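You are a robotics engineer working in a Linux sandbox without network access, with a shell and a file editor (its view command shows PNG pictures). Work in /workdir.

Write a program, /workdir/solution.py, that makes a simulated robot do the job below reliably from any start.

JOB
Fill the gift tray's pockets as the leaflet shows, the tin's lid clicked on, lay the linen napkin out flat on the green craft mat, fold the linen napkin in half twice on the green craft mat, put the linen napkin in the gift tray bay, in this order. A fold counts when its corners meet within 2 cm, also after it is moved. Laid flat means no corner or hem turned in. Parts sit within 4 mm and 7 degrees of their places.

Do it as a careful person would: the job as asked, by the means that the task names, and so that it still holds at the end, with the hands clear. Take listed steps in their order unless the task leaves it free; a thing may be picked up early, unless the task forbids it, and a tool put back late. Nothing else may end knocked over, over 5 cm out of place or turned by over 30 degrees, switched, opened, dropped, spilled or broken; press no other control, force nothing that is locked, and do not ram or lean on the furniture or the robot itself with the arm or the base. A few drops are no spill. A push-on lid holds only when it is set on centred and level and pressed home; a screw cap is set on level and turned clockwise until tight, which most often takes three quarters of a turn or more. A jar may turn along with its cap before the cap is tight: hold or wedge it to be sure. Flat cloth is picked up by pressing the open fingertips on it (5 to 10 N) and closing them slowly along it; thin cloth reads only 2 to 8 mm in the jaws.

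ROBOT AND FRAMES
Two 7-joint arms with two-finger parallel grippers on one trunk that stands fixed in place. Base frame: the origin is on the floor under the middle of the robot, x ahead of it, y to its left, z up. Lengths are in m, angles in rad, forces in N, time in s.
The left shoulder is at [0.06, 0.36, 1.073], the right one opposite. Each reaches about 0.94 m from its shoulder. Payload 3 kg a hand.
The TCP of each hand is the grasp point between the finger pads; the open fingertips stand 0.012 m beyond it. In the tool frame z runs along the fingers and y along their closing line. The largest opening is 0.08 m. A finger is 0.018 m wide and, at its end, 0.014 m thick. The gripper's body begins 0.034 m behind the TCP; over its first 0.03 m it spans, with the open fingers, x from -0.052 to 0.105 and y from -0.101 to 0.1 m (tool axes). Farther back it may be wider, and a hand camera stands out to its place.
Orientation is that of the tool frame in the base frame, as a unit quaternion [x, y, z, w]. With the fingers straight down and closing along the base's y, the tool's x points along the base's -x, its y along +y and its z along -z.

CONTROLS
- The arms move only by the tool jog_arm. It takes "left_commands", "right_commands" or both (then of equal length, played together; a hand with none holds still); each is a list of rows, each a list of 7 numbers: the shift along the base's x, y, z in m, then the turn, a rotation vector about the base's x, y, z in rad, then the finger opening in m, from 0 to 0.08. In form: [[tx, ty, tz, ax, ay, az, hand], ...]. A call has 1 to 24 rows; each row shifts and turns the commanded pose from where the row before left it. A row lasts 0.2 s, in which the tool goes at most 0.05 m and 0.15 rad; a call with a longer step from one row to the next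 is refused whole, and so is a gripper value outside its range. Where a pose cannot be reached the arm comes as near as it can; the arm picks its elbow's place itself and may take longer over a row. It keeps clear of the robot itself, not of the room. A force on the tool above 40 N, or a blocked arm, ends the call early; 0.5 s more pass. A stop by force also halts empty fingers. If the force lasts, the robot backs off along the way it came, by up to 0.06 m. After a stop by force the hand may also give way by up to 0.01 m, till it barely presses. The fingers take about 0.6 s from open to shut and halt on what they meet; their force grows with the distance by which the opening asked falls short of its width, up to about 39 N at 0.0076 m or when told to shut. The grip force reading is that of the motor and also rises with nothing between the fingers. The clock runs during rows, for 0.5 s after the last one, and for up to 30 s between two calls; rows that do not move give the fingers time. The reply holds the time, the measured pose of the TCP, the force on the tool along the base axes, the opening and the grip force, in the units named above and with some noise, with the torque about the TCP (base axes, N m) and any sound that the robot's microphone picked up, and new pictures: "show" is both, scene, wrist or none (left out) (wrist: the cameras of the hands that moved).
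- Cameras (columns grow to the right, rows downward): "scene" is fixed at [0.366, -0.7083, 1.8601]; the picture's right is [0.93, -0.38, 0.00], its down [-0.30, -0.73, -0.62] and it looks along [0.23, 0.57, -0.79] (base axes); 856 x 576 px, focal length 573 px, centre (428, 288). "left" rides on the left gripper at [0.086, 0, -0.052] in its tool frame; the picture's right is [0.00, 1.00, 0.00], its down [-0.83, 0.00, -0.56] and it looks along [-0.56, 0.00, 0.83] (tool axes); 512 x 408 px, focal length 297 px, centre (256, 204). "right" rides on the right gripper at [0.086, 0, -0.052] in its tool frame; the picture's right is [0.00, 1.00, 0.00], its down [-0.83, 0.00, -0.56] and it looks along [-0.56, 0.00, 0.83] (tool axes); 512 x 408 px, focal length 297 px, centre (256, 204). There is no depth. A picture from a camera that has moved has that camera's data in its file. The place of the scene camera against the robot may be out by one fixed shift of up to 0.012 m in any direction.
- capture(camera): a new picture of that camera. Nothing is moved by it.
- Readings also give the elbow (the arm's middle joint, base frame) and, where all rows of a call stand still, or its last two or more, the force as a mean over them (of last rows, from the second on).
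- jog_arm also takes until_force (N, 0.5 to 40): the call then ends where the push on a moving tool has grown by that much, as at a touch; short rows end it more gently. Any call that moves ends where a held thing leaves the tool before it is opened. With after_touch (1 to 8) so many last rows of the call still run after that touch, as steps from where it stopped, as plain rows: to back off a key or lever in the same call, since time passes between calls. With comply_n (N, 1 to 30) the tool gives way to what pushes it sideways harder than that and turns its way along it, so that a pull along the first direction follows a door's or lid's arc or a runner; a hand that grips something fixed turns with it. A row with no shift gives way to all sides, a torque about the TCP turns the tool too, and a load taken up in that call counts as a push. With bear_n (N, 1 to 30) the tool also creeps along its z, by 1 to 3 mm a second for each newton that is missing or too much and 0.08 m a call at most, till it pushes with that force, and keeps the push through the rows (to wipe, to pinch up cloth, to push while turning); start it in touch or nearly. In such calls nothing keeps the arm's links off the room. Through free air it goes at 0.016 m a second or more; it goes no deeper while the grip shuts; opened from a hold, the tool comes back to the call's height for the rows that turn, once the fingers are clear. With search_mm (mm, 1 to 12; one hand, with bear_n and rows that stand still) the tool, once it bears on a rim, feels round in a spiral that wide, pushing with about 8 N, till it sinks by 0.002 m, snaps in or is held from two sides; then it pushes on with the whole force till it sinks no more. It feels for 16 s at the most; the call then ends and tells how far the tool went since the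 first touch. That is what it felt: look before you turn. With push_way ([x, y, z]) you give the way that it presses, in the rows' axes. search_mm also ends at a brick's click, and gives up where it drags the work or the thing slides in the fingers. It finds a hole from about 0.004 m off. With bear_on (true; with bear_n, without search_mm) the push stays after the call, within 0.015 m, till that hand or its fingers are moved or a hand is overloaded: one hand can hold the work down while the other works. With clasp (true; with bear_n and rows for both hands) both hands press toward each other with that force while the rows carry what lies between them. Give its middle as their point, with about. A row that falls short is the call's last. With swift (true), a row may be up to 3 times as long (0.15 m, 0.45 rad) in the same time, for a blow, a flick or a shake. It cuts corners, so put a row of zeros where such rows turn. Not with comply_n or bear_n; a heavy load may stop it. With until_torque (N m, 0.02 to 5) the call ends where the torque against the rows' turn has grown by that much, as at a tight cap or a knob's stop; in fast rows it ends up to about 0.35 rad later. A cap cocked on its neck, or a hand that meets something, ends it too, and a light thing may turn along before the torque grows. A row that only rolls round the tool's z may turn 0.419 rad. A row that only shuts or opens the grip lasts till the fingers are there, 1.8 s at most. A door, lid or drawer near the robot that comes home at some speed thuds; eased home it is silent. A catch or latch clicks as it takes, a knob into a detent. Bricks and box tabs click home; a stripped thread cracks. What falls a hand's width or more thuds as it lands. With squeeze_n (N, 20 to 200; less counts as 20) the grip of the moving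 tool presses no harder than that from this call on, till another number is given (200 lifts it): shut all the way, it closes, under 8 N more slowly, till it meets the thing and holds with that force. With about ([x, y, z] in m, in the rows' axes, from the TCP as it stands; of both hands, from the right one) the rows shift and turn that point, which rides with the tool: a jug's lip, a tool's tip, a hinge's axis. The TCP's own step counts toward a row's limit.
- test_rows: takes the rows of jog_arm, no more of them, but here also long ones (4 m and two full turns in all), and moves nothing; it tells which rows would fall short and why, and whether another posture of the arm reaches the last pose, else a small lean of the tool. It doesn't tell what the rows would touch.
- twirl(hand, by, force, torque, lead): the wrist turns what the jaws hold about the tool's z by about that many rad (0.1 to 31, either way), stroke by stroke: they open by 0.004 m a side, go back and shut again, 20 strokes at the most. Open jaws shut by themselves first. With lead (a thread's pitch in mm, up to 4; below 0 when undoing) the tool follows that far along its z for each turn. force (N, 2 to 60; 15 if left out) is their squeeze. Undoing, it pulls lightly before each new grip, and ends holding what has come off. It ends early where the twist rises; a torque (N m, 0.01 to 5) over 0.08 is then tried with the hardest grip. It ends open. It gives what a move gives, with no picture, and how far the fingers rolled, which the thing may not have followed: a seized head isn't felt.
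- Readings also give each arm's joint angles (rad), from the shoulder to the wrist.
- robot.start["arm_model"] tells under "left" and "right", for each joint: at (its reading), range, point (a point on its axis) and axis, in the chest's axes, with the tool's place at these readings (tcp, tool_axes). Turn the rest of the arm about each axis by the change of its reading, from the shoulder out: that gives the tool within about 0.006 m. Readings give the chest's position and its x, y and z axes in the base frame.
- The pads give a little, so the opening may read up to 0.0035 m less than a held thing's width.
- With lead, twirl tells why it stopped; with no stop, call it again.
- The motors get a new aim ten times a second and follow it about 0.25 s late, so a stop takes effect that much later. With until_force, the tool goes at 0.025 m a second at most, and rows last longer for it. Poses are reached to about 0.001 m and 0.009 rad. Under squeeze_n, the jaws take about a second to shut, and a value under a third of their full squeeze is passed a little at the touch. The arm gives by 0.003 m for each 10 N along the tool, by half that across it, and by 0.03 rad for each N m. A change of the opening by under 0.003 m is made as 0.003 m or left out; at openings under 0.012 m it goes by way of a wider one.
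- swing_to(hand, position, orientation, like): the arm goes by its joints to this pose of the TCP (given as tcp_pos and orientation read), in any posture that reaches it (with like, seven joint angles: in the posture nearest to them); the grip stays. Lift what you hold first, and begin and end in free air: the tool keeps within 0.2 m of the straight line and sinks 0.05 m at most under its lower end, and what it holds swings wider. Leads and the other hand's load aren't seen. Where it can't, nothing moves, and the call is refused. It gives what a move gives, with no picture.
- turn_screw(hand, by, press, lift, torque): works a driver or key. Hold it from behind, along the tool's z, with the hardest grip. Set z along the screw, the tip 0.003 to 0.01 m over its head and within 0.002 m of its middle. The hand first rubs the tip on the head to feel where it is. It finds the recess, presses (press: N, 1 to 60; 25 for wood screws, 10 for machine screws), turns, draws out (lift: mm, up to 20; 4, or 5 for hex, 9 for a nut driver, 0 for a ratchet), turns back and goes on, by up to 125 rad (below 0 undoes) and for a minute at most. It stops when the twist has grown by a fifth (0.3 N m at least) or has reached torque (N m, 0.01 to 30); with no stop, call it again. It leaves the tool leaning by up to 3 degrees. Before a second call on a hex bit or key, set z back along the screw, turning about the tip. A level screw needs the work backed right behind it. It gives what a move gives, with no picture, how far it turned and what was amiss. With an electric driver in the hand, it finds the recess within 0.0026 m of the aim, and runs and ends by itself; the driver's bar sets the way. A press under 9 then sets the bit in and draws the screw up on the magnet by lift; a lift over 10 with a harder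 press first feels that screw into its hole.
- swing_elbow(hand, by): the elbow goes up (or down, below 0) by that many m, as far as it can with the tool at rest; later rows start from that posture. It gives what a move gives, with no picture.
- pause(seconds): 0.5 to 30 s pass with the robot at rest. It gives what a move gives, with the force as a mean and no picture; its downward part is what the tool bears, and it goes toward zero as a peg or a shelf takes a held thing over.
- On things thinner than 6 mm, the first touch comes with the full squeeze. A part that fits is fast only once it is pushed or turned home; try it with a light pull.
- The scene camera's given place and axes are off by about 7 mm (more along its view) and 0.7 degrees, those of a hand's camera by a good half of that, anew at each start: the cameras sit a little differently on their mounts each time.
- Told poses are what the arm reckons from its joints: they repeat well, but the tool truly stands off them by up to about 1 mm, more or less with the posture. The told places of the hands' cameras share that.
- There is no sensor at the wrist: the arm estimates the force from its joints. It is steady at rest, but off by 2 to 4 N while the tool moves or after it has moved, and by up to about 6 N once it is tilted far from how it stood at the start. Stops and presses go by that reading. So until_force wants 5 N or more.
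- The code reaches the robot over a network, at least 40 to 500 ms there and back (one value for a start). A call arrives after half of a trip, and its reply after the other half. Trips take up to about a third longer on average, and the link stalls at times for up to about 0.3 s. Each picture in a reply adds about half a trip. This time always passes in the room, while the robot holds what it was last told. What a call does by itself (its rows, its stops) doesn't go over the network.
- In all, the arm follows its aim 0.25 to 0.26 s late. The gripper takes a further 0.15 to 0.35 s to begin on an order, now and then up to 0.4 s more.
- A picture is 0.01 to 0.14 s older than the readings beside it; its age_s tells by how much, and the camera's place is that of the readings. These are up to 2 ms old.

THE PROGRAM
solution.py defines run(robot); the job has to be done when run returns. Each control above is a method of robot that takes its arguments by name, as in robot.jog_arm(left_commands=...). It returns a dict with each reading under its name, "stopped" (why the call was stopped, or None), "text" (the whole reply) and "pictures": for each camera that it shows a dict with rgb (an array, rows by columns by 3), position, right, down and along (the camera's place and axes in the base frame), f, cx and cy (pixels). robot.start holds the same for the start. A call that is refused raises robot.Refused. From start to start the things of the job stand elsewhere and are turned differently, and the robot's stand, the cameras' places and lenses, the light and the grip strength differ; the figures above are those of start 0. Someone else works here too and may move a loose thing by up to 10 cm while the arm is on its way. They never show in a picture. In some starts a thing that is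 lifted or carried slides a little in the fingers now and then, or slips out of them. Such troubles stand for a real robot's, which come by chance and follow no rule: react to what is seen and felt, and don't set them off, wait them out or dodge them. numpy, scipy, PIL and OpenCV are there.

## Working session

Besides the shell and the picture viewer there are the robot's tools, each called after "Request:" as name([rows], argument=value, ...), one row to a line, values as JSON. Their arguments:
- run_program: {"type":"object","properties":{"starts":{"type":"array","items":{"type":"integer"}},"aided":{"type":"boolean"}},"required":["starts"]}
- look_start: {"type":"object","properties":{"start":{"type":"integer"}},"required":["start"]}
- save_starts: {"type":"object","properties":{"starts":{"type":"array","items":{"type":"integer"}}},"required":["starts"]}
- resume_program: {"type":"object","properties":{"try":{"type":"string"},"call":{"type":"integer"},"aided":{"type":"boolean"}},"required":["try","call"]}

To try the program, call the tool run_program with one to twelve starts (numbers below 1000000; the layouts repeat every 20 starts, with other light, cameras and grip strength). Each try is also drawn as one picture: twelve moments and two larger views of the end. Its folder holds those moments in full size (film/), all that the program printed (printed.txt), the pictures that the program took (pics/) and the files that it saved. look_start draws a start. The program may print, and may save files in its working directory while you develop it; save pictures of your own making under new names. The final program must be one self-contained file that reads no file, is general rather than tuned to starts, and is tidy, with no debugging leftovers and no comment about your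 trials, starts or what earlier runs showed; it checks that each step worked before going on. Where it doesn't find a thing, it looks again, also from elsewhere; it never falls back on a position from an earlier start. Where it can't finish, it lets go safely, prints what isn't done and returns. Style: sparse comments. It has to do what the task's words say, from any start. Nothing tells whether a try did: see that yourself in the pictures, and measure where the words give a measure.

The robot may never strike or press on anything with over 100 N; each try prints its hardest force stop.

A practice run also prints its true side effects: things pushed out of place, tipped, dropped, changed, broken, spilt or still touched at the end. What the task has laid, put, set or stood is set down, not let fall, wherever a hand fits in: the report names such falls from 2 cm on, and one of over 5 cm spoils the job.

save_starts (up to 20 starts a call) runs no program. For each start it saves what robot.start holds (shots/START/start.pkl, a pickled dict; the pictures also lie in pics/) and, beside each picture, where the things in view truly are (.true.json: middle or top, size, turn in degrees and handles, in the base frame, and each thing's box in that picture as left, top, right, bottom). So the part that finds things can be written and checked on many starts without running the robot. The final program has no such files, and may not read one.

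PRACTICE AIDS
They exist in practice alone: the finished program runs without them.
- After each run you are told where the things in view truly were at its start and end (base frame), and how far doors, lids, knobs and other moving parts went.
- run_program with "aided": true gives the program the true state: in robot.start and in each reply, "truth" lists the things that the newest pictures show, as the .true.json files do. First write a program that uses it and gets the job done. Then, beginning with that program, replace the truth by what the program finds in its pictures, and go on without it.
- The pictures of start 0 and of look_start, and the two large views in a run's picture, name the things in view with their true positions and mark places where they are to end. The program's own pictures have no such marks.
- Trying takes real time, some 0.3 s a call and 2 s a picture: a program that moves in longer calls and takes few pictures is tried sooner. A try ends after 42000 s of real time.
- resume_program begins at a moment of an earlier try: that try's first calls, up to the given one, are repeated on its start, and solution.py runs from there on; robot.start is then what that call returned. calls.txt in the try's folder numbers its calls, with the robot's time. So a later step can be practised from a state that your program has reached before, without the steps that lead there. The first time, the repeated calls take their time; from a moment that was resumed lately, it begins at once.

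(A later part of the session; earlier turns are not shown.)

```bash
cd /workdir; cat src/cloth.py
```

```text
# ---------------------------------------------------------------- handling the napkin

TOUCH = MAT + TIPS
OTHER = {"left": "right", "right": "left"}
FLANK = {"left": 1, "right": -1}
FACING = {"left": np.radians(-90), "right": np.radians(107)}
SWEEP = {"left": np.radians([-125, -58]), "right": np.radians([85, 133])}
HIGHEST = {"left": 1.5, "right": 1.44}
LOWEST = {"left": 1.0, "right": 1.04}
RAISED = np.radians(34)
ONE_LAYER = 0.00185
BITE = 0.051
INSET = 0.016
BIAS = {"left": 0.0, "right": -0.002}
ROUNDS = 8


def aslant(way, pitch):
    """Fingers toward this bearing and this far above level, the camera on top."""
    return upright(way + np.pi, -SQUARE - pitch)


def stance(hand, xy, yaw, floor=MAT, lean=0.0):
    """The pose that presses both fingertips down at xy, or None where it is out of reach."""
    for lean in sorted(np.radians(np.arange(-31, 23)), key=lambda a: abs(a - lean)):
        ahead = TIPS * np.sin(lean) - 0.007 * np.clip(lean / 0.1, -1, 1)
        pos = at(xy - ahead * heading(yaw), floor - 0.0007 + TIPS * np.cos(lean) + 0.007 * abs(np.sin(lean)))
        if 0.26 < stretch(hand, pos, upright(yaw, lean)) < 0.694:
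            return pos, upright(yaw, lean), lean
    return None


def into_reach(xy):
    """The least shift that lets the right hand pinch at this place."""
    away = xy - SHOULDER["right"][:2]
    return -unit(away) * max(norm(away) - 0.808, 0)


class Pinch:
    """Where and how a hand pinches; slide is the way it goes while it shuts."""

    def __init__(self, hand, xy, yaw, opening, slide=(0, 0), floor=MAT, lean=0.0):
        self.hand, self.xy, self.yaw, self.opening = hand, np.asarray(xy, float), yaw, opening
        self.slide = np.asarray(slide, float)
        self.pose = stance(hand, self.xy, yaw, floor, lean)


def side_pinch(hand, xy, inward, bite, floor=MAT, lean=0.0):
    """Closes evenly along a side with the camera outside, a little askew where the arm reaches no other way."""
    yaw = easy_yaw(hand, xy, bearing(inward), 2 * np.pi)
    pinches = [Pinch(hand, xy, yaw + FLANK[hand] * skew, bite, floor=floor, lean=lean) for skew in np.arange(0, 0.5, 0.06)]
    return next((p for p in pinches if p.pose), pinches[0])


def closing(opening, steps, slide=(0, 0)):
    """Rows that shut the fingers slowly; the slight rocking keeps the rows from waiting on the fingers."""
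    openings = [*np.linspace(opening, 0.013, steps)[1:], 0.0, 0.0, 0.0]
    return [[*np.divide(slide, len(openings)), 0, 0, 0, 0.02 * (-1) ** i, o] for i, o in enumerate(openings)]


class Hold:
    """Cloth held taut between both hands. Its angle is the bearing from the right hand to the left one, its height the left hand's."""

    def __init__(self, rig, width=None, leans=(0.0, 0.0), rise=0.0):
        span = (rig.pos("left") - rig.pos("right"))[:2]
        self.angle, self.width, self.rise = bearing(span), width or norm(span), rise
        self.leans, self.yaws = dict(zip(HANDS, leans)), {h: rig.yaw(h) - self.angle for h in HANDS}

    def station(self, xy, z, angle, roll=0.0, width=None):
        station = {}
        for hand in HANDS:
            pos = at(xy + FLANK[hand] * (width or self.width) / 2 * heading(angle), z + self.rise * (hand == "right"))
            rot = Rot.from_rotvec(at(-roll * heading(angle), 0)) * upright(angle + self.yaws[hand], self.leans[hand])
            station[hand] = pos, reaching(hand, pos, rot)
        return station

    def within_reach(self, xy, z, angle, roll):
        for _ in range(40):
            pos, rot = self.station(xy, z, angle, roll)["right"]
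            if stretch("right", pos, rot) <= 0.692:
                break
            xy = xy - 0.005 * heading(radial("right", pos) * (z > 0.9))
        return xy


class Napkin:
    """The work on the napkin."""

    def __init__(self, rig, packer):
        self.rig, self.packer = rig, packer
        self.mat, self.place, self.spot = None, None, None
        self.stage, self.dog_ear, self.leeway = "heaped", None, 0.0

    @property
    def tray(self):
        return self.packer.tray

    @property
    def bay(self):
        return Frame(self.tray.world(BAY), self.tray.yaw, (0.106, 0.108))

    # ------------------------------------------------------------ looking

    def view_from(self, xy, height):
        rig, xy, lean = self.rig, np.asarray(xy, float), np.radians(-20)
        yaw = float(np.clip(radial("left", xy), -0.3, 0.3))
        pos = viewpoint(at(xy - heading(yaw) * height * 0.15, MAT + height), yaw, lean)
        while stretch("left", pos, upright(yaw, lean)) > 0.68:
            pos, lean = pos - at(heading(radial("left", pos)) * 0.015, 0), lean + 0.03
        rig.travel(*rig.route("left", pos, yaw, lean, OPEN))
        rig.untwist("left")
        return rig.look("left")

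    def find_mat(self):
        """Finds the mat, the napkin's place at the corner that both arms reach, and the spot where the napkin is hung."""
        views, guess = [], self.tray.world([0.12, 0.48])
        for _ in range(4):
            views.append(self.view_from(guess - [0.02, 0], 0.58))
            for mat in map(green_area, (views[-1:], views)):
                if mat is not None and mat.half.min() > 0.255:
                    self.mat, self.place = mat, Frame(mat.world(0.012 - mat.half), mat.yaw, (0, 0))
                    self.spot = np.array([0.48, np.clip(mat.centre[1] - 0.2, 0.12, 0.17)])
                    while norm(self.place.world([0, SIDE]) - SHOULDER["left"][:2]) < 0.29 or self.place.centre[0] < 0.33:
                        self.place.centre = self.place.world([0.005, 0])
                    log("mat", mat.centre, mat.yaw, mat.half, "origin", self.place.centre)  #DBG
                    return
            guess = np.array([0.6, 0.4]) if mat is None else mat.centre
        raise Trouble("the mat was not found")

    def outline(self, view, z):
        mask = napkin_pixels(view, self.mat, self.packer.brown)
        shape = None if mask is None else Outline(view, mask, z)
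        if shape is not None:  #DBG
            dbg_shape(self, shape)  #DBG
        return shape

    def survey(self, xy, height=0.44, z=MAT + 0.002):
        for guess, above in ((xy, height), (self.mat.centre, 0.56), (self.tray.world([0.2, 0.06]), 0.5), (self.tray.centre, 0.5)):
            shape = self.outline(self.view_from(guess, above), z)
            if shape is not None and (shape.seen.mean() < 0.98 or norm(shape.centre - guess) > 0.12):
                shape = self.outline(self.view_from(shape.centre, height + 0.03), z)
            if shape is not None and shape.area > 0.004:
                return shape
        raise Trouble("the napkin was not found")

    def sight(self, hand, turn, z, top, depth):
        """What the hand's camera, at this height, sees of the hanging cloth from top down."""
        rot = aslant(FACING[hand] + 0.4 * turn, RAISED)
        pos = at(self.spot - 0.27 * heading(FACING[hand] + turn), z) - rot.apply(CAMERA_AT)
        self.move({hand: (at(pos, max(pos[2], LOWEST[hand])), rot, OPEN)}, {"rows": 1})
        return Screen(self.rig.look(hand), at(self.spot, top), depth)

    # ------------------------------------------------------------ moves

    def move(self, *stations, **options):
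        stopped = self.rig.travel(*stations, **options)
        if stopped:
            raise Trouble(f"a move ended early: {stopped}")

    def lifted(self, hand, by, shift=(0, 0)):
        """The pose of a hand that rises from where it aims."""
        pos, rot = self.rig.aim[hand]
        return pos + at(shift, by), reaching(hand, pos + at(shift, by), rot)

    def park(self):
        """Takes the right hand out of the way, past the left one if need be."""
        rig = self.rig
        for _ in range(3):
            pos = rig.pos("right")
            if not rig.travel({"right": (at(pos - [0, 0.03, 0], max(pos[2], 0.88)),)}, *rig.route("right", at([0.40, self.tray.centre[1] - 0.32], 1.02), 0.3, 0.0)):
                break
            rig.travel(*rig.route("left", at([0.5, rig.pos("left")[1] + 0.1], max(rig.pos("left")[2], 1.1)), 0.3))
            rig.untwist("left")
        rig.untwist("right")

    def hover(self, pinches, above=0.05):
        if any(p.pose is None for p in pinches):
            raise Trouble("the napkin is out of reach")
        wide = 0.04 * (len(pinches) > 1)
        for p in sorted(pinches, key=lambda p: p.hand):
            self.move(*self.rig.route(p.hand, p.pose[0] + [0, FLANK[p.hand] * wide, above + wide / 2], p.yaw, p.pose[2], p.opening))
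        self.move(*({p.hand: (p.pose[0] + UP * z, p.pose[1]) for p in pinches} | {"pace": 0.03} for z in (0.04, 0.018)))
        self.rig.settle(*(p.hand for p in pinches))

    def pinch(self, *pinches, above=0.05):
        """Sets the fingertips down and closes them along the cloth, without a rest in between."""
        rig, rows = self.rig, {}
        self.hover(pinches, above)
        for p in pinches:
            down = np.r_[p.pose[0] - rig.pos(p.hand), (p.pose[1] * rig.rot(p.hand).inv()).as_rotvec()]
            rows[p.hand] = [[*(down * t), p.opening] for t in (0.4, 0.3, 0.2, 0.1)] + closing(p.opening, int(p.opening / 0.0065), p.slide)
        rig.play(rows, squeeze_n=200)
        for p in pinches: rig.look(p.hand)  #DBG
        rig.travel({p.hand: (rig.pos(p.hand) + UP * 0.025,) for p in pinches} | {"pace": 0.013})
        return all(self.holds(p.hand) for p in pinches)

    def holds(self, hand):
        return self.rig.grip[hand] < 0.01 and self.rig.width(hand) >= 0.0011

    def check(self, *hands):
        for hand in hands:
            if not self.holds(hand):
                raise Trouble(f"the {hand} hand holds no cloth")

    def drop(self, *hands):
        self.rig.travel({h: (None, None, 0.04) for h in hands}, {h: self.lifted(h, 0.08) for h in hands})

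    def abandon(self):
        """Sets down on the mat whatever the hands still hold, and takes them clear."""
        rig = self.rig
        holders = sorted(filter(self.holds, HANDS), key=lambda h: rig.pos(h)[2])
        if max(rig.pos(h)[2] for h in holders or HANDS) < TOUCH + 0.05:
            holders = []
        for hand in HANDS:
            if hand not in holders[-1:]:
                pos = rig.pos(hand)
                aside = at(pos[:2] + [0, FLANK[hand] * 0.12 * (pos[2] > 0.95)], max(pos[2], 0.95))
                rig.travel({hand: (None, None, 0.05)}, {hand: (aside, reaching(hand, aside, rig.rot(hand)))})
        if "right" not in holders[-1:]:
            self.park()
        if "left" not in holders[-1:]:
            rig.travel(*rig.route("left", at(self.place.world([0.2, 0.42]), 1.15), 0.0))
        for hand in holders[-1:]:
            xy = self.place.world([0.1, 0.08] if hand == "right" else [0.2, 0.2])
            for place, z in ((rig.pos(hand), 1.25), (xy + [0.06, 0], 1.2), (xy, TOUCH + 0.03)):
                rig.travel(*rig.route(hand, at(place, z), radial(hand, place)), pace=0.035)
            self.drop(hand)
            self.park()

    def glide(self, hold, xy, z, angle):
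        """Carries the hold gently, rising first."""
        left, right = map(self.rig.pos, HANDS)
        start = np.r_[(left + right)[:2] / 2, hold.angle, norm((left - right)[:2]), left[2]]
        way = np.r_[xy, angle, hold.width, z] - start
        n = 4 + int(max(norm(way[:2]) + abs(way[2]) * hold.width / 2, abs(way[2]) * 0.35, abs(way[4])) / 0.03)
        stations = []
        for t in np.arange(1, n + 1) / n:
            s = start + way * np.repeat([0.5 - 0.5 * np.cos(np.pi * t), np.sin(SQUARE * t)], (4, 1))
            stations.append(hold.station(s[:2], s[4], s[2], width=s[3]))
        self.move(*stations, {"rows": 3})
        self.rig.settle(*HANDS)
        self.check(*HANDS)

    def draw(self, hold, end, angle, path, pace=0.035, roll=0.0):
        """Lifts the cloth clear, then draws it toward the robot through distances from the end and heights, the fingertips trailing by roll."""
        steps = []
        for i, (distance, height) in enumerate(path):
            xy, trail = end + distance * self.mat.axes[0], roll * min(i / 2, 1)
            steps.append((hold.within_reach(xy, TOUCH + height, angle, trail), TOUCH + height, angle, trail))
        log("DRAW", [np.round(self.place.local(s[0]), 3).tolist() for s in steps])  #DBG
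        self.glide(hold, *steps[0][:3])
        self.rig.look("left")  #DBG
        self.move(*(hold.station(*step) for step in steps[1:]), pace=pace)
        self.check(*HANDS)

    def shove(self, xy, yaw, path, floor):
        """The left fingertips press on the cloth and take it along a path of places and turns."""
        yaw = easy_yaw("left", xy, yaw, turn=path[-1][1])
        path = [(xy, 0.0)] + path
        presses = [Pinch("left", place, yaw + turn, OPEN, floor=floor) for place, turn in path]
        if any(p.pose is None for p in presses):
            raise Trouble("the napkin is out of reach")
        self.hover(presses[:1])
        stations = [{"left": b.pose[:2], "rows": int(max(norm(b.xy - a.xy) / 0.018, abs(b.yaw - a.yaw) / 0.12)) + 1} for a, b in zip(presses, presses[1:])]
        self.rig.travel({"left": presses[0].pose[:2], "pace": 0.005}, *stations, {"left": (presses[-1].pose[0] + UP * 0.06,), "pace": 0.025})

    # ------------------------------------------------------------ opening it out in the air

    def grab(self, shape, by_top):
        """The left hand takes the napkin and hangs it up: a heap by its top, a folded one by its top layer at the open corner."""
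        rig, folded = self.rig, self.stage == "folded"
        core = shape.core(0.025 if folded else 0.04)
        wanted = shape.centre if by_top else shape.quad[2 if folded else 3 if self.dog_ear is None else self.dog_ear]
        beyond = np.abs(norm(core - SHOULDER["left"][:2], axis=1) - 0.59) - 0.23
        on_rim = self.tray.holds(core, -0.045) & ~self.bay.holds(core, 0.045)
        xy = core[np.argmin(norm(core - wanted, axis=1) + 10 * np.maximum(beyond, 0) + on_rim)]
        floor = MAT + 0.003 * self.tray.holds(xy) + 0.001 * np.clip(SIDE ** 2 / shape.area - 1, 0, 4)
        yaw = self.tray.yaw - SQUARE if self.tray.holds(xy) else radial("left", xy)
        pinches = [Pinch("left", xy, yaw, bite, floor=floor - deeper) for bite, deeper in ((0.035, 0), (0.06, 0), (0.07, 0.002))[not folded:]]
        if by_top and pinches[0].pose:
            pos, _, lean = pinches[0].pose
            self.move(*rig.route("left", pos + UP * 0.1, yaw, lean, 0.04))
            for height in (0.04, 0.02):
                if not self.holds("left"):
                    self.move({"left": (None, None, 0.04)}, {"left": (pos + UP * height,), "pace": 0.015}, {"left": (None, None, 0.0)}, squeeze_n=200)
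        for pinch in pinches:
            if not self.holds("left"):
                self.pinch(pinch, above=0.08)
        self.check("left")
        self.stage = "heaped"
        self.move(*rig.route("left", at(xy + 0.1 * (self.spot - xy), 1.0), yaw), pace=0.035)
        self.move(*rig.route("left", at(xy + 0.6 * (self.spot - xy), 1.25), 0.3), pace=0.035)
< truncated lines 295-400 >
...yaw - inward) - 1.83) + 1.83
                log("WOUND", side, np.degrees(wound))  #DBG
                return SQUARE + 2 * np.pi * round((yaw - side * wound - inward) / (2 * np.pi))
            yaws.insert(0, yaw)
            depth = 0.013 if bites[-1] else depth + 0.005
        return None

    def taut_width(self):
        """Draws the hands apart till the hem pulls at them. Tells how far apart they hold it without a pull."""
        rig, pulls = self.rig, []
        while len(pulls) < 7 and (not pulls or pulls[-1] < min(pulls) + 3):
            self.move({h: (rig.aim[h][0] + [0, FLANK[h] * 0.003, 0],) for h in HANDS}, {"rows": 2})
            pulls.append((rig.force("right") - rig.force("left"))[1] / 2)
        log("PULLS", np.array(pulls), norm(rig.aim["left"][0] - rig.aim["right"][0]))  #DBG
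        return norm(rig.aim["left"][0] - rig.aim["right"][0]) - 0.008

    def unfurl(self):
        """Ends with the napkin hanging open from two neighbouring corners."""
        rig = self.rig
        for swap, spare in enumerate((0.0, 0.0002, 0.0002, 0.002)):
            self.hand_over("right")
            self.hand_over("left", comb=self.dog_ear is not None and not swap)
            yaw = self.second_corner(ONE_LAYER + spare) if rig.width("left") < ONE_LAYER + 0.0003 + 0.001 * (swap > 1) else None
            if yaw is not None:
                break
            self.move(*rig.route("left", at(self.spot, 1.41), 1.5, 0.0))
        else:
            raise Trouble("no second corner came free")
        tag("lay")  #DBG
        yaw = float(np.clip(yaw, radial("left", self.place.world([0, SIDE])) - 3.45, 1.5))
        log("untwist", np.degrees(yaw))  #DBG
        self.move(*rig.route("left", rig.pos("left") - UP * 0.02, yaw, 0.0))
        yaws, lean = {"left": yaw, "right": radial("right", self.place.centre) - 1.96}, np.radians(-15)
        self.level(at(self.spot + [0, 0.03], 1.2), 0.272, {h: upright(yaws[h], lean) for h in HANDS})
        self.check(*HANDS)
        hold = Hold(rig, self.taut_width(), (lean, lean))
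        hold.yaws = {h: yaws[h] - SQUARE for h in HANDS}
        return hold

    def lay(self, hold):
        """Draws the napkin out on the mat toward the robot, brushing its lower hem back first."""
        end = self.place.world([0.032, SIDE / 2 + 0.002])
        run = min(self.mat.half[0] - 0.075 - self.mat.local(end)[0], 0.42)
        self.draw(hold, end, self.mat.yaw + SQUARE - 0.04,
                  [(run, 0.355), (run - 0.01, 0.332), (run - 0.05, 0.312), (run - 0.09, 0.288), (0.16, 0.14), (0.035, 0.045), (0, 0.026)])
        self.rig.look("left"); self.rig.look("right")  #DBG
        self.drop(*HANDS)
        self.stage = "spread"
        self.park()

    def smooth(self, shape, middle, stretched):
        """Both hands press beside two opposite corners and draw them apart, till the napkin is square about this middle."""
        tag("S")  #DBG
        presses, goals, diagonal = [], {}, self.mat.yaw + np.pi / 4
        for hand, k in (("right", 0), ("left", 2)):
            inward, least = unit(shape.quad[k - 2] - shape.quad[k]), max(0.036, 2 * min(shape.blunt[k], 0.025) + 0.02)
            inset = next((d for d in np.arange(least, 0.1, 0.004) if depth_in(shape.points, shape.quad[k] + inward * d) > 0.017), 0.1)
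            presses.append(Pinch(hand, shape.quad[k] + inward * inset, diagonal, 0.012))
            goal = middle + FLANK[hand] * ((SIDE + stretched) / 2 ** 0.5 - inset) * heading(diagonal)
            goals[hand] = stance(hand, goal, diagonal, lean=presses[-1].pose[2] if presses[-1].pose else 0.0)
        if None in goals.values():
            raise Trouble("the napkin is out of reach")
        self.hover(presses, 0.04)
        self.move({p.hand: p.pose[:2] for p in presses} | {"pace": 0.005}, {h: goal[:2] for h, goal in goals.items()} | {"pace": 0.008, "rows": 5},
                  {h: (goal[0] + UP * 0.06,) for h, goal in goals.items()} | {"pace": 0.02})
        self.park()

    def onto_mat(self, middle):
        local = self.place.local(middle) - SIDE / 2
        return (np.clip(local, -0.002, [0.05, 0.03]) - local) @ self.place.axes

    def toward_right_hand(self, middle):
        return into_reach(middle - (SIDE / 2 - 0.016) * self.place.axes[1])

    def even_out(self, shift_of):
        """Smooths the napkin till it lies flat and square, and needs no further shift."""
        stretched = 0.0
        for attempt in range(4):
            tag("o")  #DBG
            shape, slack = self.survey(self.place.world([0.17, 0.19])), min(0.0016 * attempt, 0.0033) + self.leeway
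            spread, middle = shape.area / SIDE ** 2, shape.quad[::2].mean(0)
            self.dog_ear = int(np.argmax(shape.blunt)) if spread > 0.93 and 0.0095 < shape.blunt.max() < 0.035 else None
            if (shape.is_oblong((0.323, 0.342), (0.323, 0.342), 0.0058 + slack, 0.0058 + slack) and abs(shape.skew) < 0.007 + 2 * slack
                    and norm(shift_of(middle)) < 0.005 and abs(shape.turn - self.mat.yaw) < 0.03):
                return shape
            if spread < (0.8, 0.92, 0.945, 2)[attempt] or shape.blunt.max() > 0.04:
                break
            stretched += np.clip(0.35 * shape.skew, -0.003, 0.003) * (attempt > 0)
            self.smooth(shape, middle + shift_of(middle), stretched)
        raise Trouble("the napkin does not lie flat")

    def flatten(self, shape, by_top):
        """Lays the napkin flat on the mat, then brings its right hem within the right hand's reach."""
        tag("grab")  #DBG
        self.grab(shape, by_top)
        self.lay(self.unfurl())
        shape = self.even_out(self.onto_mat)
        return self.even_out(self.toward_right_hand) if norm(self.toward_right_hand(shape.quad.mean(0))) > 0.005 else shape

    # ------------------------------------------------------------ folding

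    def drape(self, hold, end, path, roll=0.0):
        """Lays the doubled cloth down behind the hands and lets its crease tip over."""
        rig, way = self.rig, -heading(self.mat.yaw)
        self.draw(hold, end, self.mat.yaw + SQUARE, path, 0.03, roll)
        rig.look("left")  #DBG
        rig.travel({h: (rig.aim[h][0] + at(way * 0.012, 0.002), None, 0.03) for h in HANDS} | {"rows": 4})
        rig.travel({h: self.lifted(h, 0.012, way * 0.04) for h in HANDS} | {"pace": 0.015},
                   {h: self.lifted(h, 0.1, way * 0.04 + [0, FLANK[h] * 0.02]) for h in HANDS})
        self.park()

    def expect(self, shape, length, width, dent, blunt):
        more = np.array([-0.5, 0.5]) * self.leeway
        dbg_gaps(shape.is_oblong(length + more, width + more, dent + self.leeway, blunt + self.leeway))  #DBG
        if dbg_lenient(): return shape  #DBG
        if not shape.is_oblong(length + more, width + more, dent + self.leeway, blunt + self.leeway):
            raise Trouble("the napkin's corners do not meet")
        return shape

    def first_fold(self, shape):
        """Both hands lift the napkin by the middles of its side hems."""
        tag("F1")  #DBG
        ends = {"right": shape.quad[:2].mean(0), "left": shape.quad[2:].mean(0)}
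        line = unit(ends["left"] - ends["right"])
        pinches = [side_pinch(h, ends[h] - FLANK[h] * line * INSET - BIAS[h] * across(line), -FLANK[h] * line, BITE) for h in HANDS]
        self.pinch(*pinches, above=0.04)
        self.check(*HANDS)
        self.stage = "folded"
        end = self.place.world([max(0.022, 0.445 - self.place.centre[0]), 0.162])
        self.drape(Hold(self.rig, leans=[p.pose[2] for p in pinches]), end, [(0.192, 0.172), (0.147, 0.122), (0.075, 0.075), (0.025, 0.03), (0, 0.007)])
        tag("o1")  #DBG
        return self.expect(self.survey(end + [0.06, 0], 0.38, MAT + 0.003), (0.161, 0.174), (0.326, 0.346), 0.0072, 0.0095)

    def turn_strip(self, shape):
        """Turns the strip on the mat till it points at the robot, its crease to the right."""
        tag("R")  #DBG
        angle = bearing(shape.quad[2:].mean(0) - shape.quad[:2].mean(0)) - SQUARE
        turn, end = wrap(self.mat.yaw + SQUARE - angle), np.array([0.17, 0.135])
        while end[1] > 0.088 and norm(self.place.world(end - [0, 0.068]) - SHOULDER["right"][:2]) > 0.77:
            end[1] -= 0.005
        end = self.place.world(end) + into_reach(self.place.world(end - [0, 0.068]))
        self.shove(shape.quad.mean(0), angle, [(self.place.world([0.185, 0.19]), 0.3 * turn), (self.place.world([0.185, 0.17]), 0.7 * turn), (end, turn)], MAT)
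        tag("o1b")  #DBG
        return self.expect(self.survey(end, 0.38, MAT + 0.003), (0.324, 0.348), (0.16, 0.176), 0.009, 0.011)

    def arch(self, shape):
        """The right hand lifts the strip by its crease, so that both layers stand as one arch, whose open side the left hand takes."""
        rig, line = self.rig, across(heading(shape.turn))
        pinch = side_pinch("right", shape.quad[:2].mean(0) + INSET * line + 0.0015 * heading(shape.turn), line, BITE, MAT - 0.0013, np.radians(22))
        yaw, goal = easy_yaw("left", shape.centre, bearing(-line), 2 * np.pi), at(pinch.xy + 0.136 * line, MAT + 0.042)
        log("ARCH skew", np.degrees(pinch.yaw - bearing(line)), pinch.pose and np.degrees(pinch.pose[2]), self.place.local(pinch.xy))  #DBG
        self.move(*rig.route("left", goal + at(0.072 * line, 0.048), yaw, np.radians(36), 0.075))
        self.pinch(pinch, above=0.04)
        self.check("right")
        top = pinch.pose[0] + at(0.0195 * line, 0.089)
        self.move({"right": (top, reaching("right", top, upright(pinch.yaw, np.radians(8))))}, pace=0.015)
        self.move({"left": (goal + at(0.04 * line, 0.01),)}, {"left": (goal,), "pace": 0.015})
        rig.look("left")  #DBG
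        rig.play({"left": closing(0.075, 8)}, squeeze_n=200)
        rig.look("left"); print("w%d/%d" % (rig.width("left") * 1e4, rig.width("right") * 1e4), end=" ")  #DBG
        self.check(*HANDS)
        if rig.width("left") < 0.0027:
            raise Trouble("the left hand holds only one layer")
        return {"left": yaw, "right": pinch.yaw}

    def second_fold(self, shape):
        """Swings the arch level about the right hand and drapes it."""
        tag("F2")  #DBG
        rig, yaws = self.rig, self.arch(shape)
        leans, pivot, span = np.radians([16.4, 27.6]), rig.pos("right"), rig.pos("left") - rig.pos("right")
        swing = Rot.from_rotvec(at(heading(shape.turn) * np.radians(19.6), 0))
        places = pivot + UP * 0.02 + swing.apply(span - 0.002 * unit(span)), pivot + UP * 0.02
        self.move({h: (pos, reaching(h, pos, upright(yaws[h], lean))) for h, pos, lean in zip(HANDS, places, leans)} | {"rows": 5}, {"rows": 2})
        end = self.place.world([max(0.045, 0.46 - self.place.centre[0]), max(self.place.local(shape.centre)[1], 0.1)])
        self.drape(Hold(rig, leans=leans, rise=places[1][2] - places[0][2]), end,
                   [(0.22, 0.175), (0.19, 0.14), (0.1, 0.08), (0.04, 0.045), (0, 0.028)], np.radians(25))
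        tag("o2")  #DBG
        shape = self.survey(end + [0.065, 0], 0.28, MAT + 0.005)
        return self.expect(shape, (0.16, 0.177), (0.16, 0.177), 0.008, 0.0095)

    # ------------------------------------------------------------ stowing

    def line_up(self, shape, goal):
        """Slides the packet along the mat and sets it square to the tray."""
        tag("U")  #DBG
        middle, turn = shape.quad.mean(0), wrap(self.tray.yaw - shape.turn)
        self.shove(middle + 0.025 * heading(shape.turn), shape.turn,
                   [(middle + t * (goal - middle) + 0.025 * heading(self.tray.yaw), t * turn) for t in (0.4, 0.7, 1)], MAT + 0.002)
        tag("o2b")  #DBG
        return self.expect(self.survey(goal, 0.28, MAT + 0.005), (0.159, 0.179), (0.159, 0.179), 0.0095, 0.011)

    def stow(self, shape):
        """Takes the packet by its closed corner and draws it over the rim into the bay."""
        tag("refind")  #DBG
        self.move(*self.rig.route("left", at(self.place.world([0.15, 0.35]), 1.05), 0.0))
        self.packer.refind_tray()
        self.park()
        rig, way, goal, inner = self.rig, -unit(self.tray.axes.sum(0)), self.bay.world([0.012, 0]), 0.035
        shape = self.line_up(shape, goal - way * 0.335)
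        tag("T")  #DBG
        bite = inner + 0.012
        pinch = Pinch("left", shape.quad[0] + way * (bite / 2 - inner), bearing(way) + SQUARE, bite, -way * (bite - 0.008) / 2, MAT + 0.002)
        self.pinch(pinch, above=0.06)
        self.check("left")
        start, end = rig.pos("left")[:2], goal + way * (norm(shape.quad[0] - shape.quad.mean(0)) - inner + 0.01)
        self.move({"left": (at(start + way * 0.02, 0.795), upright(pinch.yaw))}, {"left": (at(end - way * 0.04, 0.795),)},
                  {"left": (at(end, RIM + TIPS + 0.004),)}, pace=0.015)
        rig.look("left")  #DBG
        rig.travel({"left": (None, None, 0.04), "rows": 4})
        rig.travel({"left": (at(end + way * 0.015, 0.8),), "pace": 0.01}, {"left": (at(end + way * 0.015, 0.88),)})

    def centre_in_bay(self):
        """Slides the packet off the rim where it rests on it."""
        for attempt in range(4):
            tag("o3")  #DBG
            shape = self.survey(self.bay.centre, 0.3, MAT + 0.008)
            off, turn = self.bay.local(shape.quad.mean(0)), wrap(self.bay.yaw - shape.turn)
            log("BAY", off, np.degrees(turn), self.bay.half - np.abs(self.bay.local(shape.points)).max(0))  #DBG
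            if self.bay.holds(shape.points, 0.003).all():
                return self.expect(shape, (0.157, 0.183), (0.157, 0.183), 0.011, 0.014)
            if attempt == 3 or norm(off) > 0.08:
                raise Trouble("the napkin does not lie in the bay")
            tag("C"); print("C", end=" ")  #DBG
            press = np.clip(off, -0.03, 0.03)
            self.shove(self.bay.world(press), self.bay.yaw - SQUARE - turn / 2, [(self.bay.world(np.clip(press - off, -0.03, 0.03)), turn)], MAT + 0.005)

    def work(self):
        """Does the job from the opening out to the stowing, and over again where a step fails."""
        self.park()
        self.find_mat()
        guess = self.tray.world([0.21, 0.065])
        for attempt in range(ROUNDS):
            if time.time() - _T0 > V["wall"]: raise Trouble("wall")  #DBG
            tag("o0"); print("|", end=" ")  #DBG
            self.leeway = 0.001 * max(attempt - 3, 0)
            shape, guess = self.survey(guess), self.place.world([0.17, 0.19])
            try:
                shape = self.flatten(shape, self.stage == "heaped" and attempt % 2 == 0)
                self.stow(self.second_fold(self.turn_strip(self.first_fold(shape))))
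                self.centre_in_bay()
                if dbg_again(self): continue  #DBG
                return
            except SETBACKS as trouble:
                dbg_trouble(trouble)  #DBG
                print(f"Starting over with the napkin: {trouble}")  #FINAL
                self.abandon()
        raise Trouble("every round with the napkin failed")
```

```bash
cd /workdir; sed -n 290,405p src/cloth.py
```

```text
                self.pinch(pinch, above=0.08)
        self.check("left")
        self.stage = "heaped"
        self.move(*rig.route("left", at(xy + 0.1 * (self.spot - xy), 1.0), yaw), pace=0.035)
        self.move(*rig.route("left", at(xy + 0.6 * (self.spot - xy), 1.25), 0.3), pace=0.035)
        self.move(*rig.route("left", at(self.spot, HIGHEST["left"]), SQUARE, np.radians(-60)), pace=0.035)

    def approach(self, hand, point, way, opening):
        """Brings the raised fingers round a point of the hanging cloth. Tells the way back."""
        way = np.clip(FACING[hand] + wrap(way - FACING[hand], np.pi), *SWEEP[hand])
        back = -at(heading(way), 0.25)
        self.move({hand: (point + 0.08 * back, aslant(way, RAISED), opening)}, {hand: (point + 0.04 * back,), "pace": 0.025},
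                  {hand: (point,), "pace": 0.014})
        self.rig.look(hand)  #DBG
        return 0.12 * back * [1, 1, 0]

    def take(self, hand, point, way, opening, side=0, most=OPEN):
        """Closes on a point of the hanging cloth, the finger on that side at rest. Backs off from an empty or too thick bite."""
        back, aside = self.approach(hand, point, way, opening), at(across(heading(way)) * side * 0.45 * opening, 0)
        self.move(*({hand: (point + t * aside, None, opening * (1 - t))} for t in (0.2, 0.4, 0.6, 1) if side), {hand: (None, None, 0.0)}, squeeze_n=200)
        dbg_take(self.rig, hand, way)  #DBG
        if side: self.rig.look(hand)  #DBG
        bite = self.rig.width(hand) * self.holds(hand)
        if not 0 < bite < most:
            self.move({hand: (point, None, opening)}, {hand: (point + back,)})
        return bite

    def comb(self, hand, tip, way):
        """Draws the nearly shut fingers down over the hanging tip, which turns a dog-ear out."""
        tag("comb"); print("comb", end=" ")  #DBG
        back = self.approach(hand, tip + UP * 0.038, way, OPEN)
        self.move({hand: (None, None, 0.004)})
        self.rig.look(hand)  #DBG
        self.rig.travel({hand: (tip - UP * 0.04,)}, pace=0.005, until_force=12)
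        self.rig.look(hand)  #DBG
        self.move({hand: (None, None, OPEN)}, {hand: (tip - UP * 0.04 + back,)})

    def level(self, middle, apart, rots):
        """Swings both hands about each other till they are level, never farther apart than the cloth allows."""
        rig = self.rig
        start, span = (rig.pos("left") + rig.pos("right")) / 2, rig.pos("left") - rig.pos("right")
        swing = Rot.align_vectors([[0, 1, 0]], [span])[0].as_rotvec()
        turns = {h: (rots[h] * rig.rot(h).inv()).as_rotvec() for h in HANDS}
        stations = []
        for t in np.arange(1, 9) / 8:
            half = Rot.from_rotvec(swing * t).apply(span) * (1 + t * (apart / norm(span) - 1)) / 2
            stations.append({h: (start + t * (middle - start) + FLANK[h] * half, Rot.from_rotvec(turns[h] * t) * rig.rot(h)) for h in HANDS})
        self.move(*stations, pace=0.03)

    def lowest_tip(self, hand):
        """The lowest tip of what the other hand holds, and the bearing along which it lies."""
        top, screens = HIGHEST[OTHER[hand]], []
        for drop in (0.36, 0.22):
            screens = [self.sight(hand, 0, top - drop, top - 0.04, 0.48)]
            if low := screens[0].lowest():
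                screens += [self.sight(hand, aside, min(low[0][2], 1.32), low[0][2] + 0.14, 0.2) for aside in (-0.42, 0.42)]
                break
        found = hanging_tip(screens)
        dbg_tip(self.rig, OTHER[hand], found)  #DBG
        if found is None or norm(found[0][:2] - self.spot) > 0.16 or not 0.11 < top - found[0][2] < 0.485:
            raise Trouble("no tip of the napkin hangs free")
        return found

    def hand_over(self, hand, comb=False):
        """The hand takes the lowest tip of what the other one holds, which then lets go."""
        rig, holder = self.rig, OTHER[hand]
        tag("tip " + hand)  #DBG
        if time.time() - _T0 > V["wall"]: raise SystemError("wall")  #DBG
        if rig.rot(hand).apply(UP)[2] < -0.85:
            self.move(*rig.route(hand, at(self.spot + [0, FLANK[hand] * 0.36], 1.12), FACING[hand] + FLANK[hand] * (np.pi - 0.2), -0.35, OPEN))
        for attempt in range(4):
            turn = attempt % 2 * (0.4 if hand == "right" else 0.28)
            self.move({holder: (at(self.spot, HIGHEST[holder]), aslant(FACING[holder] - turn, np.radians(-30)))}, pace=0.025)
            self.check(holder)
            if comb and not attempt:
                self.comb(hand, *self.lowest_tip(hand))
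            tip, way = self.lowest_tip(hand)
            if self.take(hand, tip + UP * (0.016 + 0.005 * (hand == "right") + 0.009 * attempt), way, 0.075):
                break
        self.check(hand)
        self.level(at(self.spot, 1.33), np.clip(norm(rig.pos("left") - rig.pos("right")), 0.12, 0.22), {h: aslant(FACING[h], np.radians(-50)) for h in HANDS})
        self.check(hand)
        self.move({holder: (None, None, 0.05)}, {holder: (at(self.spot + [0, FLANK[holder] * 0.24], 1.3),)})

    def second_corner(self, thickest):
        """The right hand takes the higher of the two corners that hang beside the left hand's. Tells the yaw that untwists the hem."""
        rig, top = self.rig, at(self.spot, 1.41)
        tag("B")  #DBG
        self.move(*rig.route("left", top, 1.5, 0.0), pace=0.025)
        yaws, bites, depth = list(np.radians([-65, -130, -195, 5, 70])), [], 0.017
        for attempt in range(10):
            if not yaws or attempt > 7 + len(bites) or len(bites) > 2 or np.count_nonzero(bites) > 1:
                break
            yaw = yaws.pop(0)
            self.move(*rig.route("left", top, yaw, 0.0), {"rows": 8})
            self.check("left")
            found = outer_corner([self.sight("right", turn, top[2] - drop, top[2] - 0.19, 0.18) for turn, drop in ((0, 0.22), (-0.42, 0.32), (0.42, 0.32))])
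            dbg_corner(rig, yaw, found)  #DBG
            if found is None or not 0.23 < top[2] - found[0][2] < 0.303:
                continue
            tip, hem, side = found
            inward = bearing(top - tip)
            way = bearing(hem) + np.clip(wrap(inward - bearing(hem)), -0.6, 0.6)
            turn = wrap(FACING["right"] - side * 0.3 - way)
            way = np.clip(FACING["right"] + wrap(way - FACING["right"]), *SWEEP["right"])
            if abs(wrap(way - bearing(hem))) > 0.9 or abs(wrap(way - inward)) > 1.15:
                yaws.insert(0, np.clip(wrap(yaw + turn + 1.2) - 1.2, -3.9, 1.5))
                continue
            bites.append(self.take("right", tip + depth * unit(hem + unit(top - tip)), way, 0.03, side, thickest))
            if self.holds("right"):
                wound = wrap(side * (yaw - inward) - 1.83) + 1.83
                log("WOUND", side, np.degrees(wound))  #DBG
                return SQUARE + 2 * np.pi * round((yaw - side * wound - inward) / (2 * np.pi))
            yaws.insert(0, yaw)
            depth = 0.013 if bites[-1] else depth + 0.005
        return None
```

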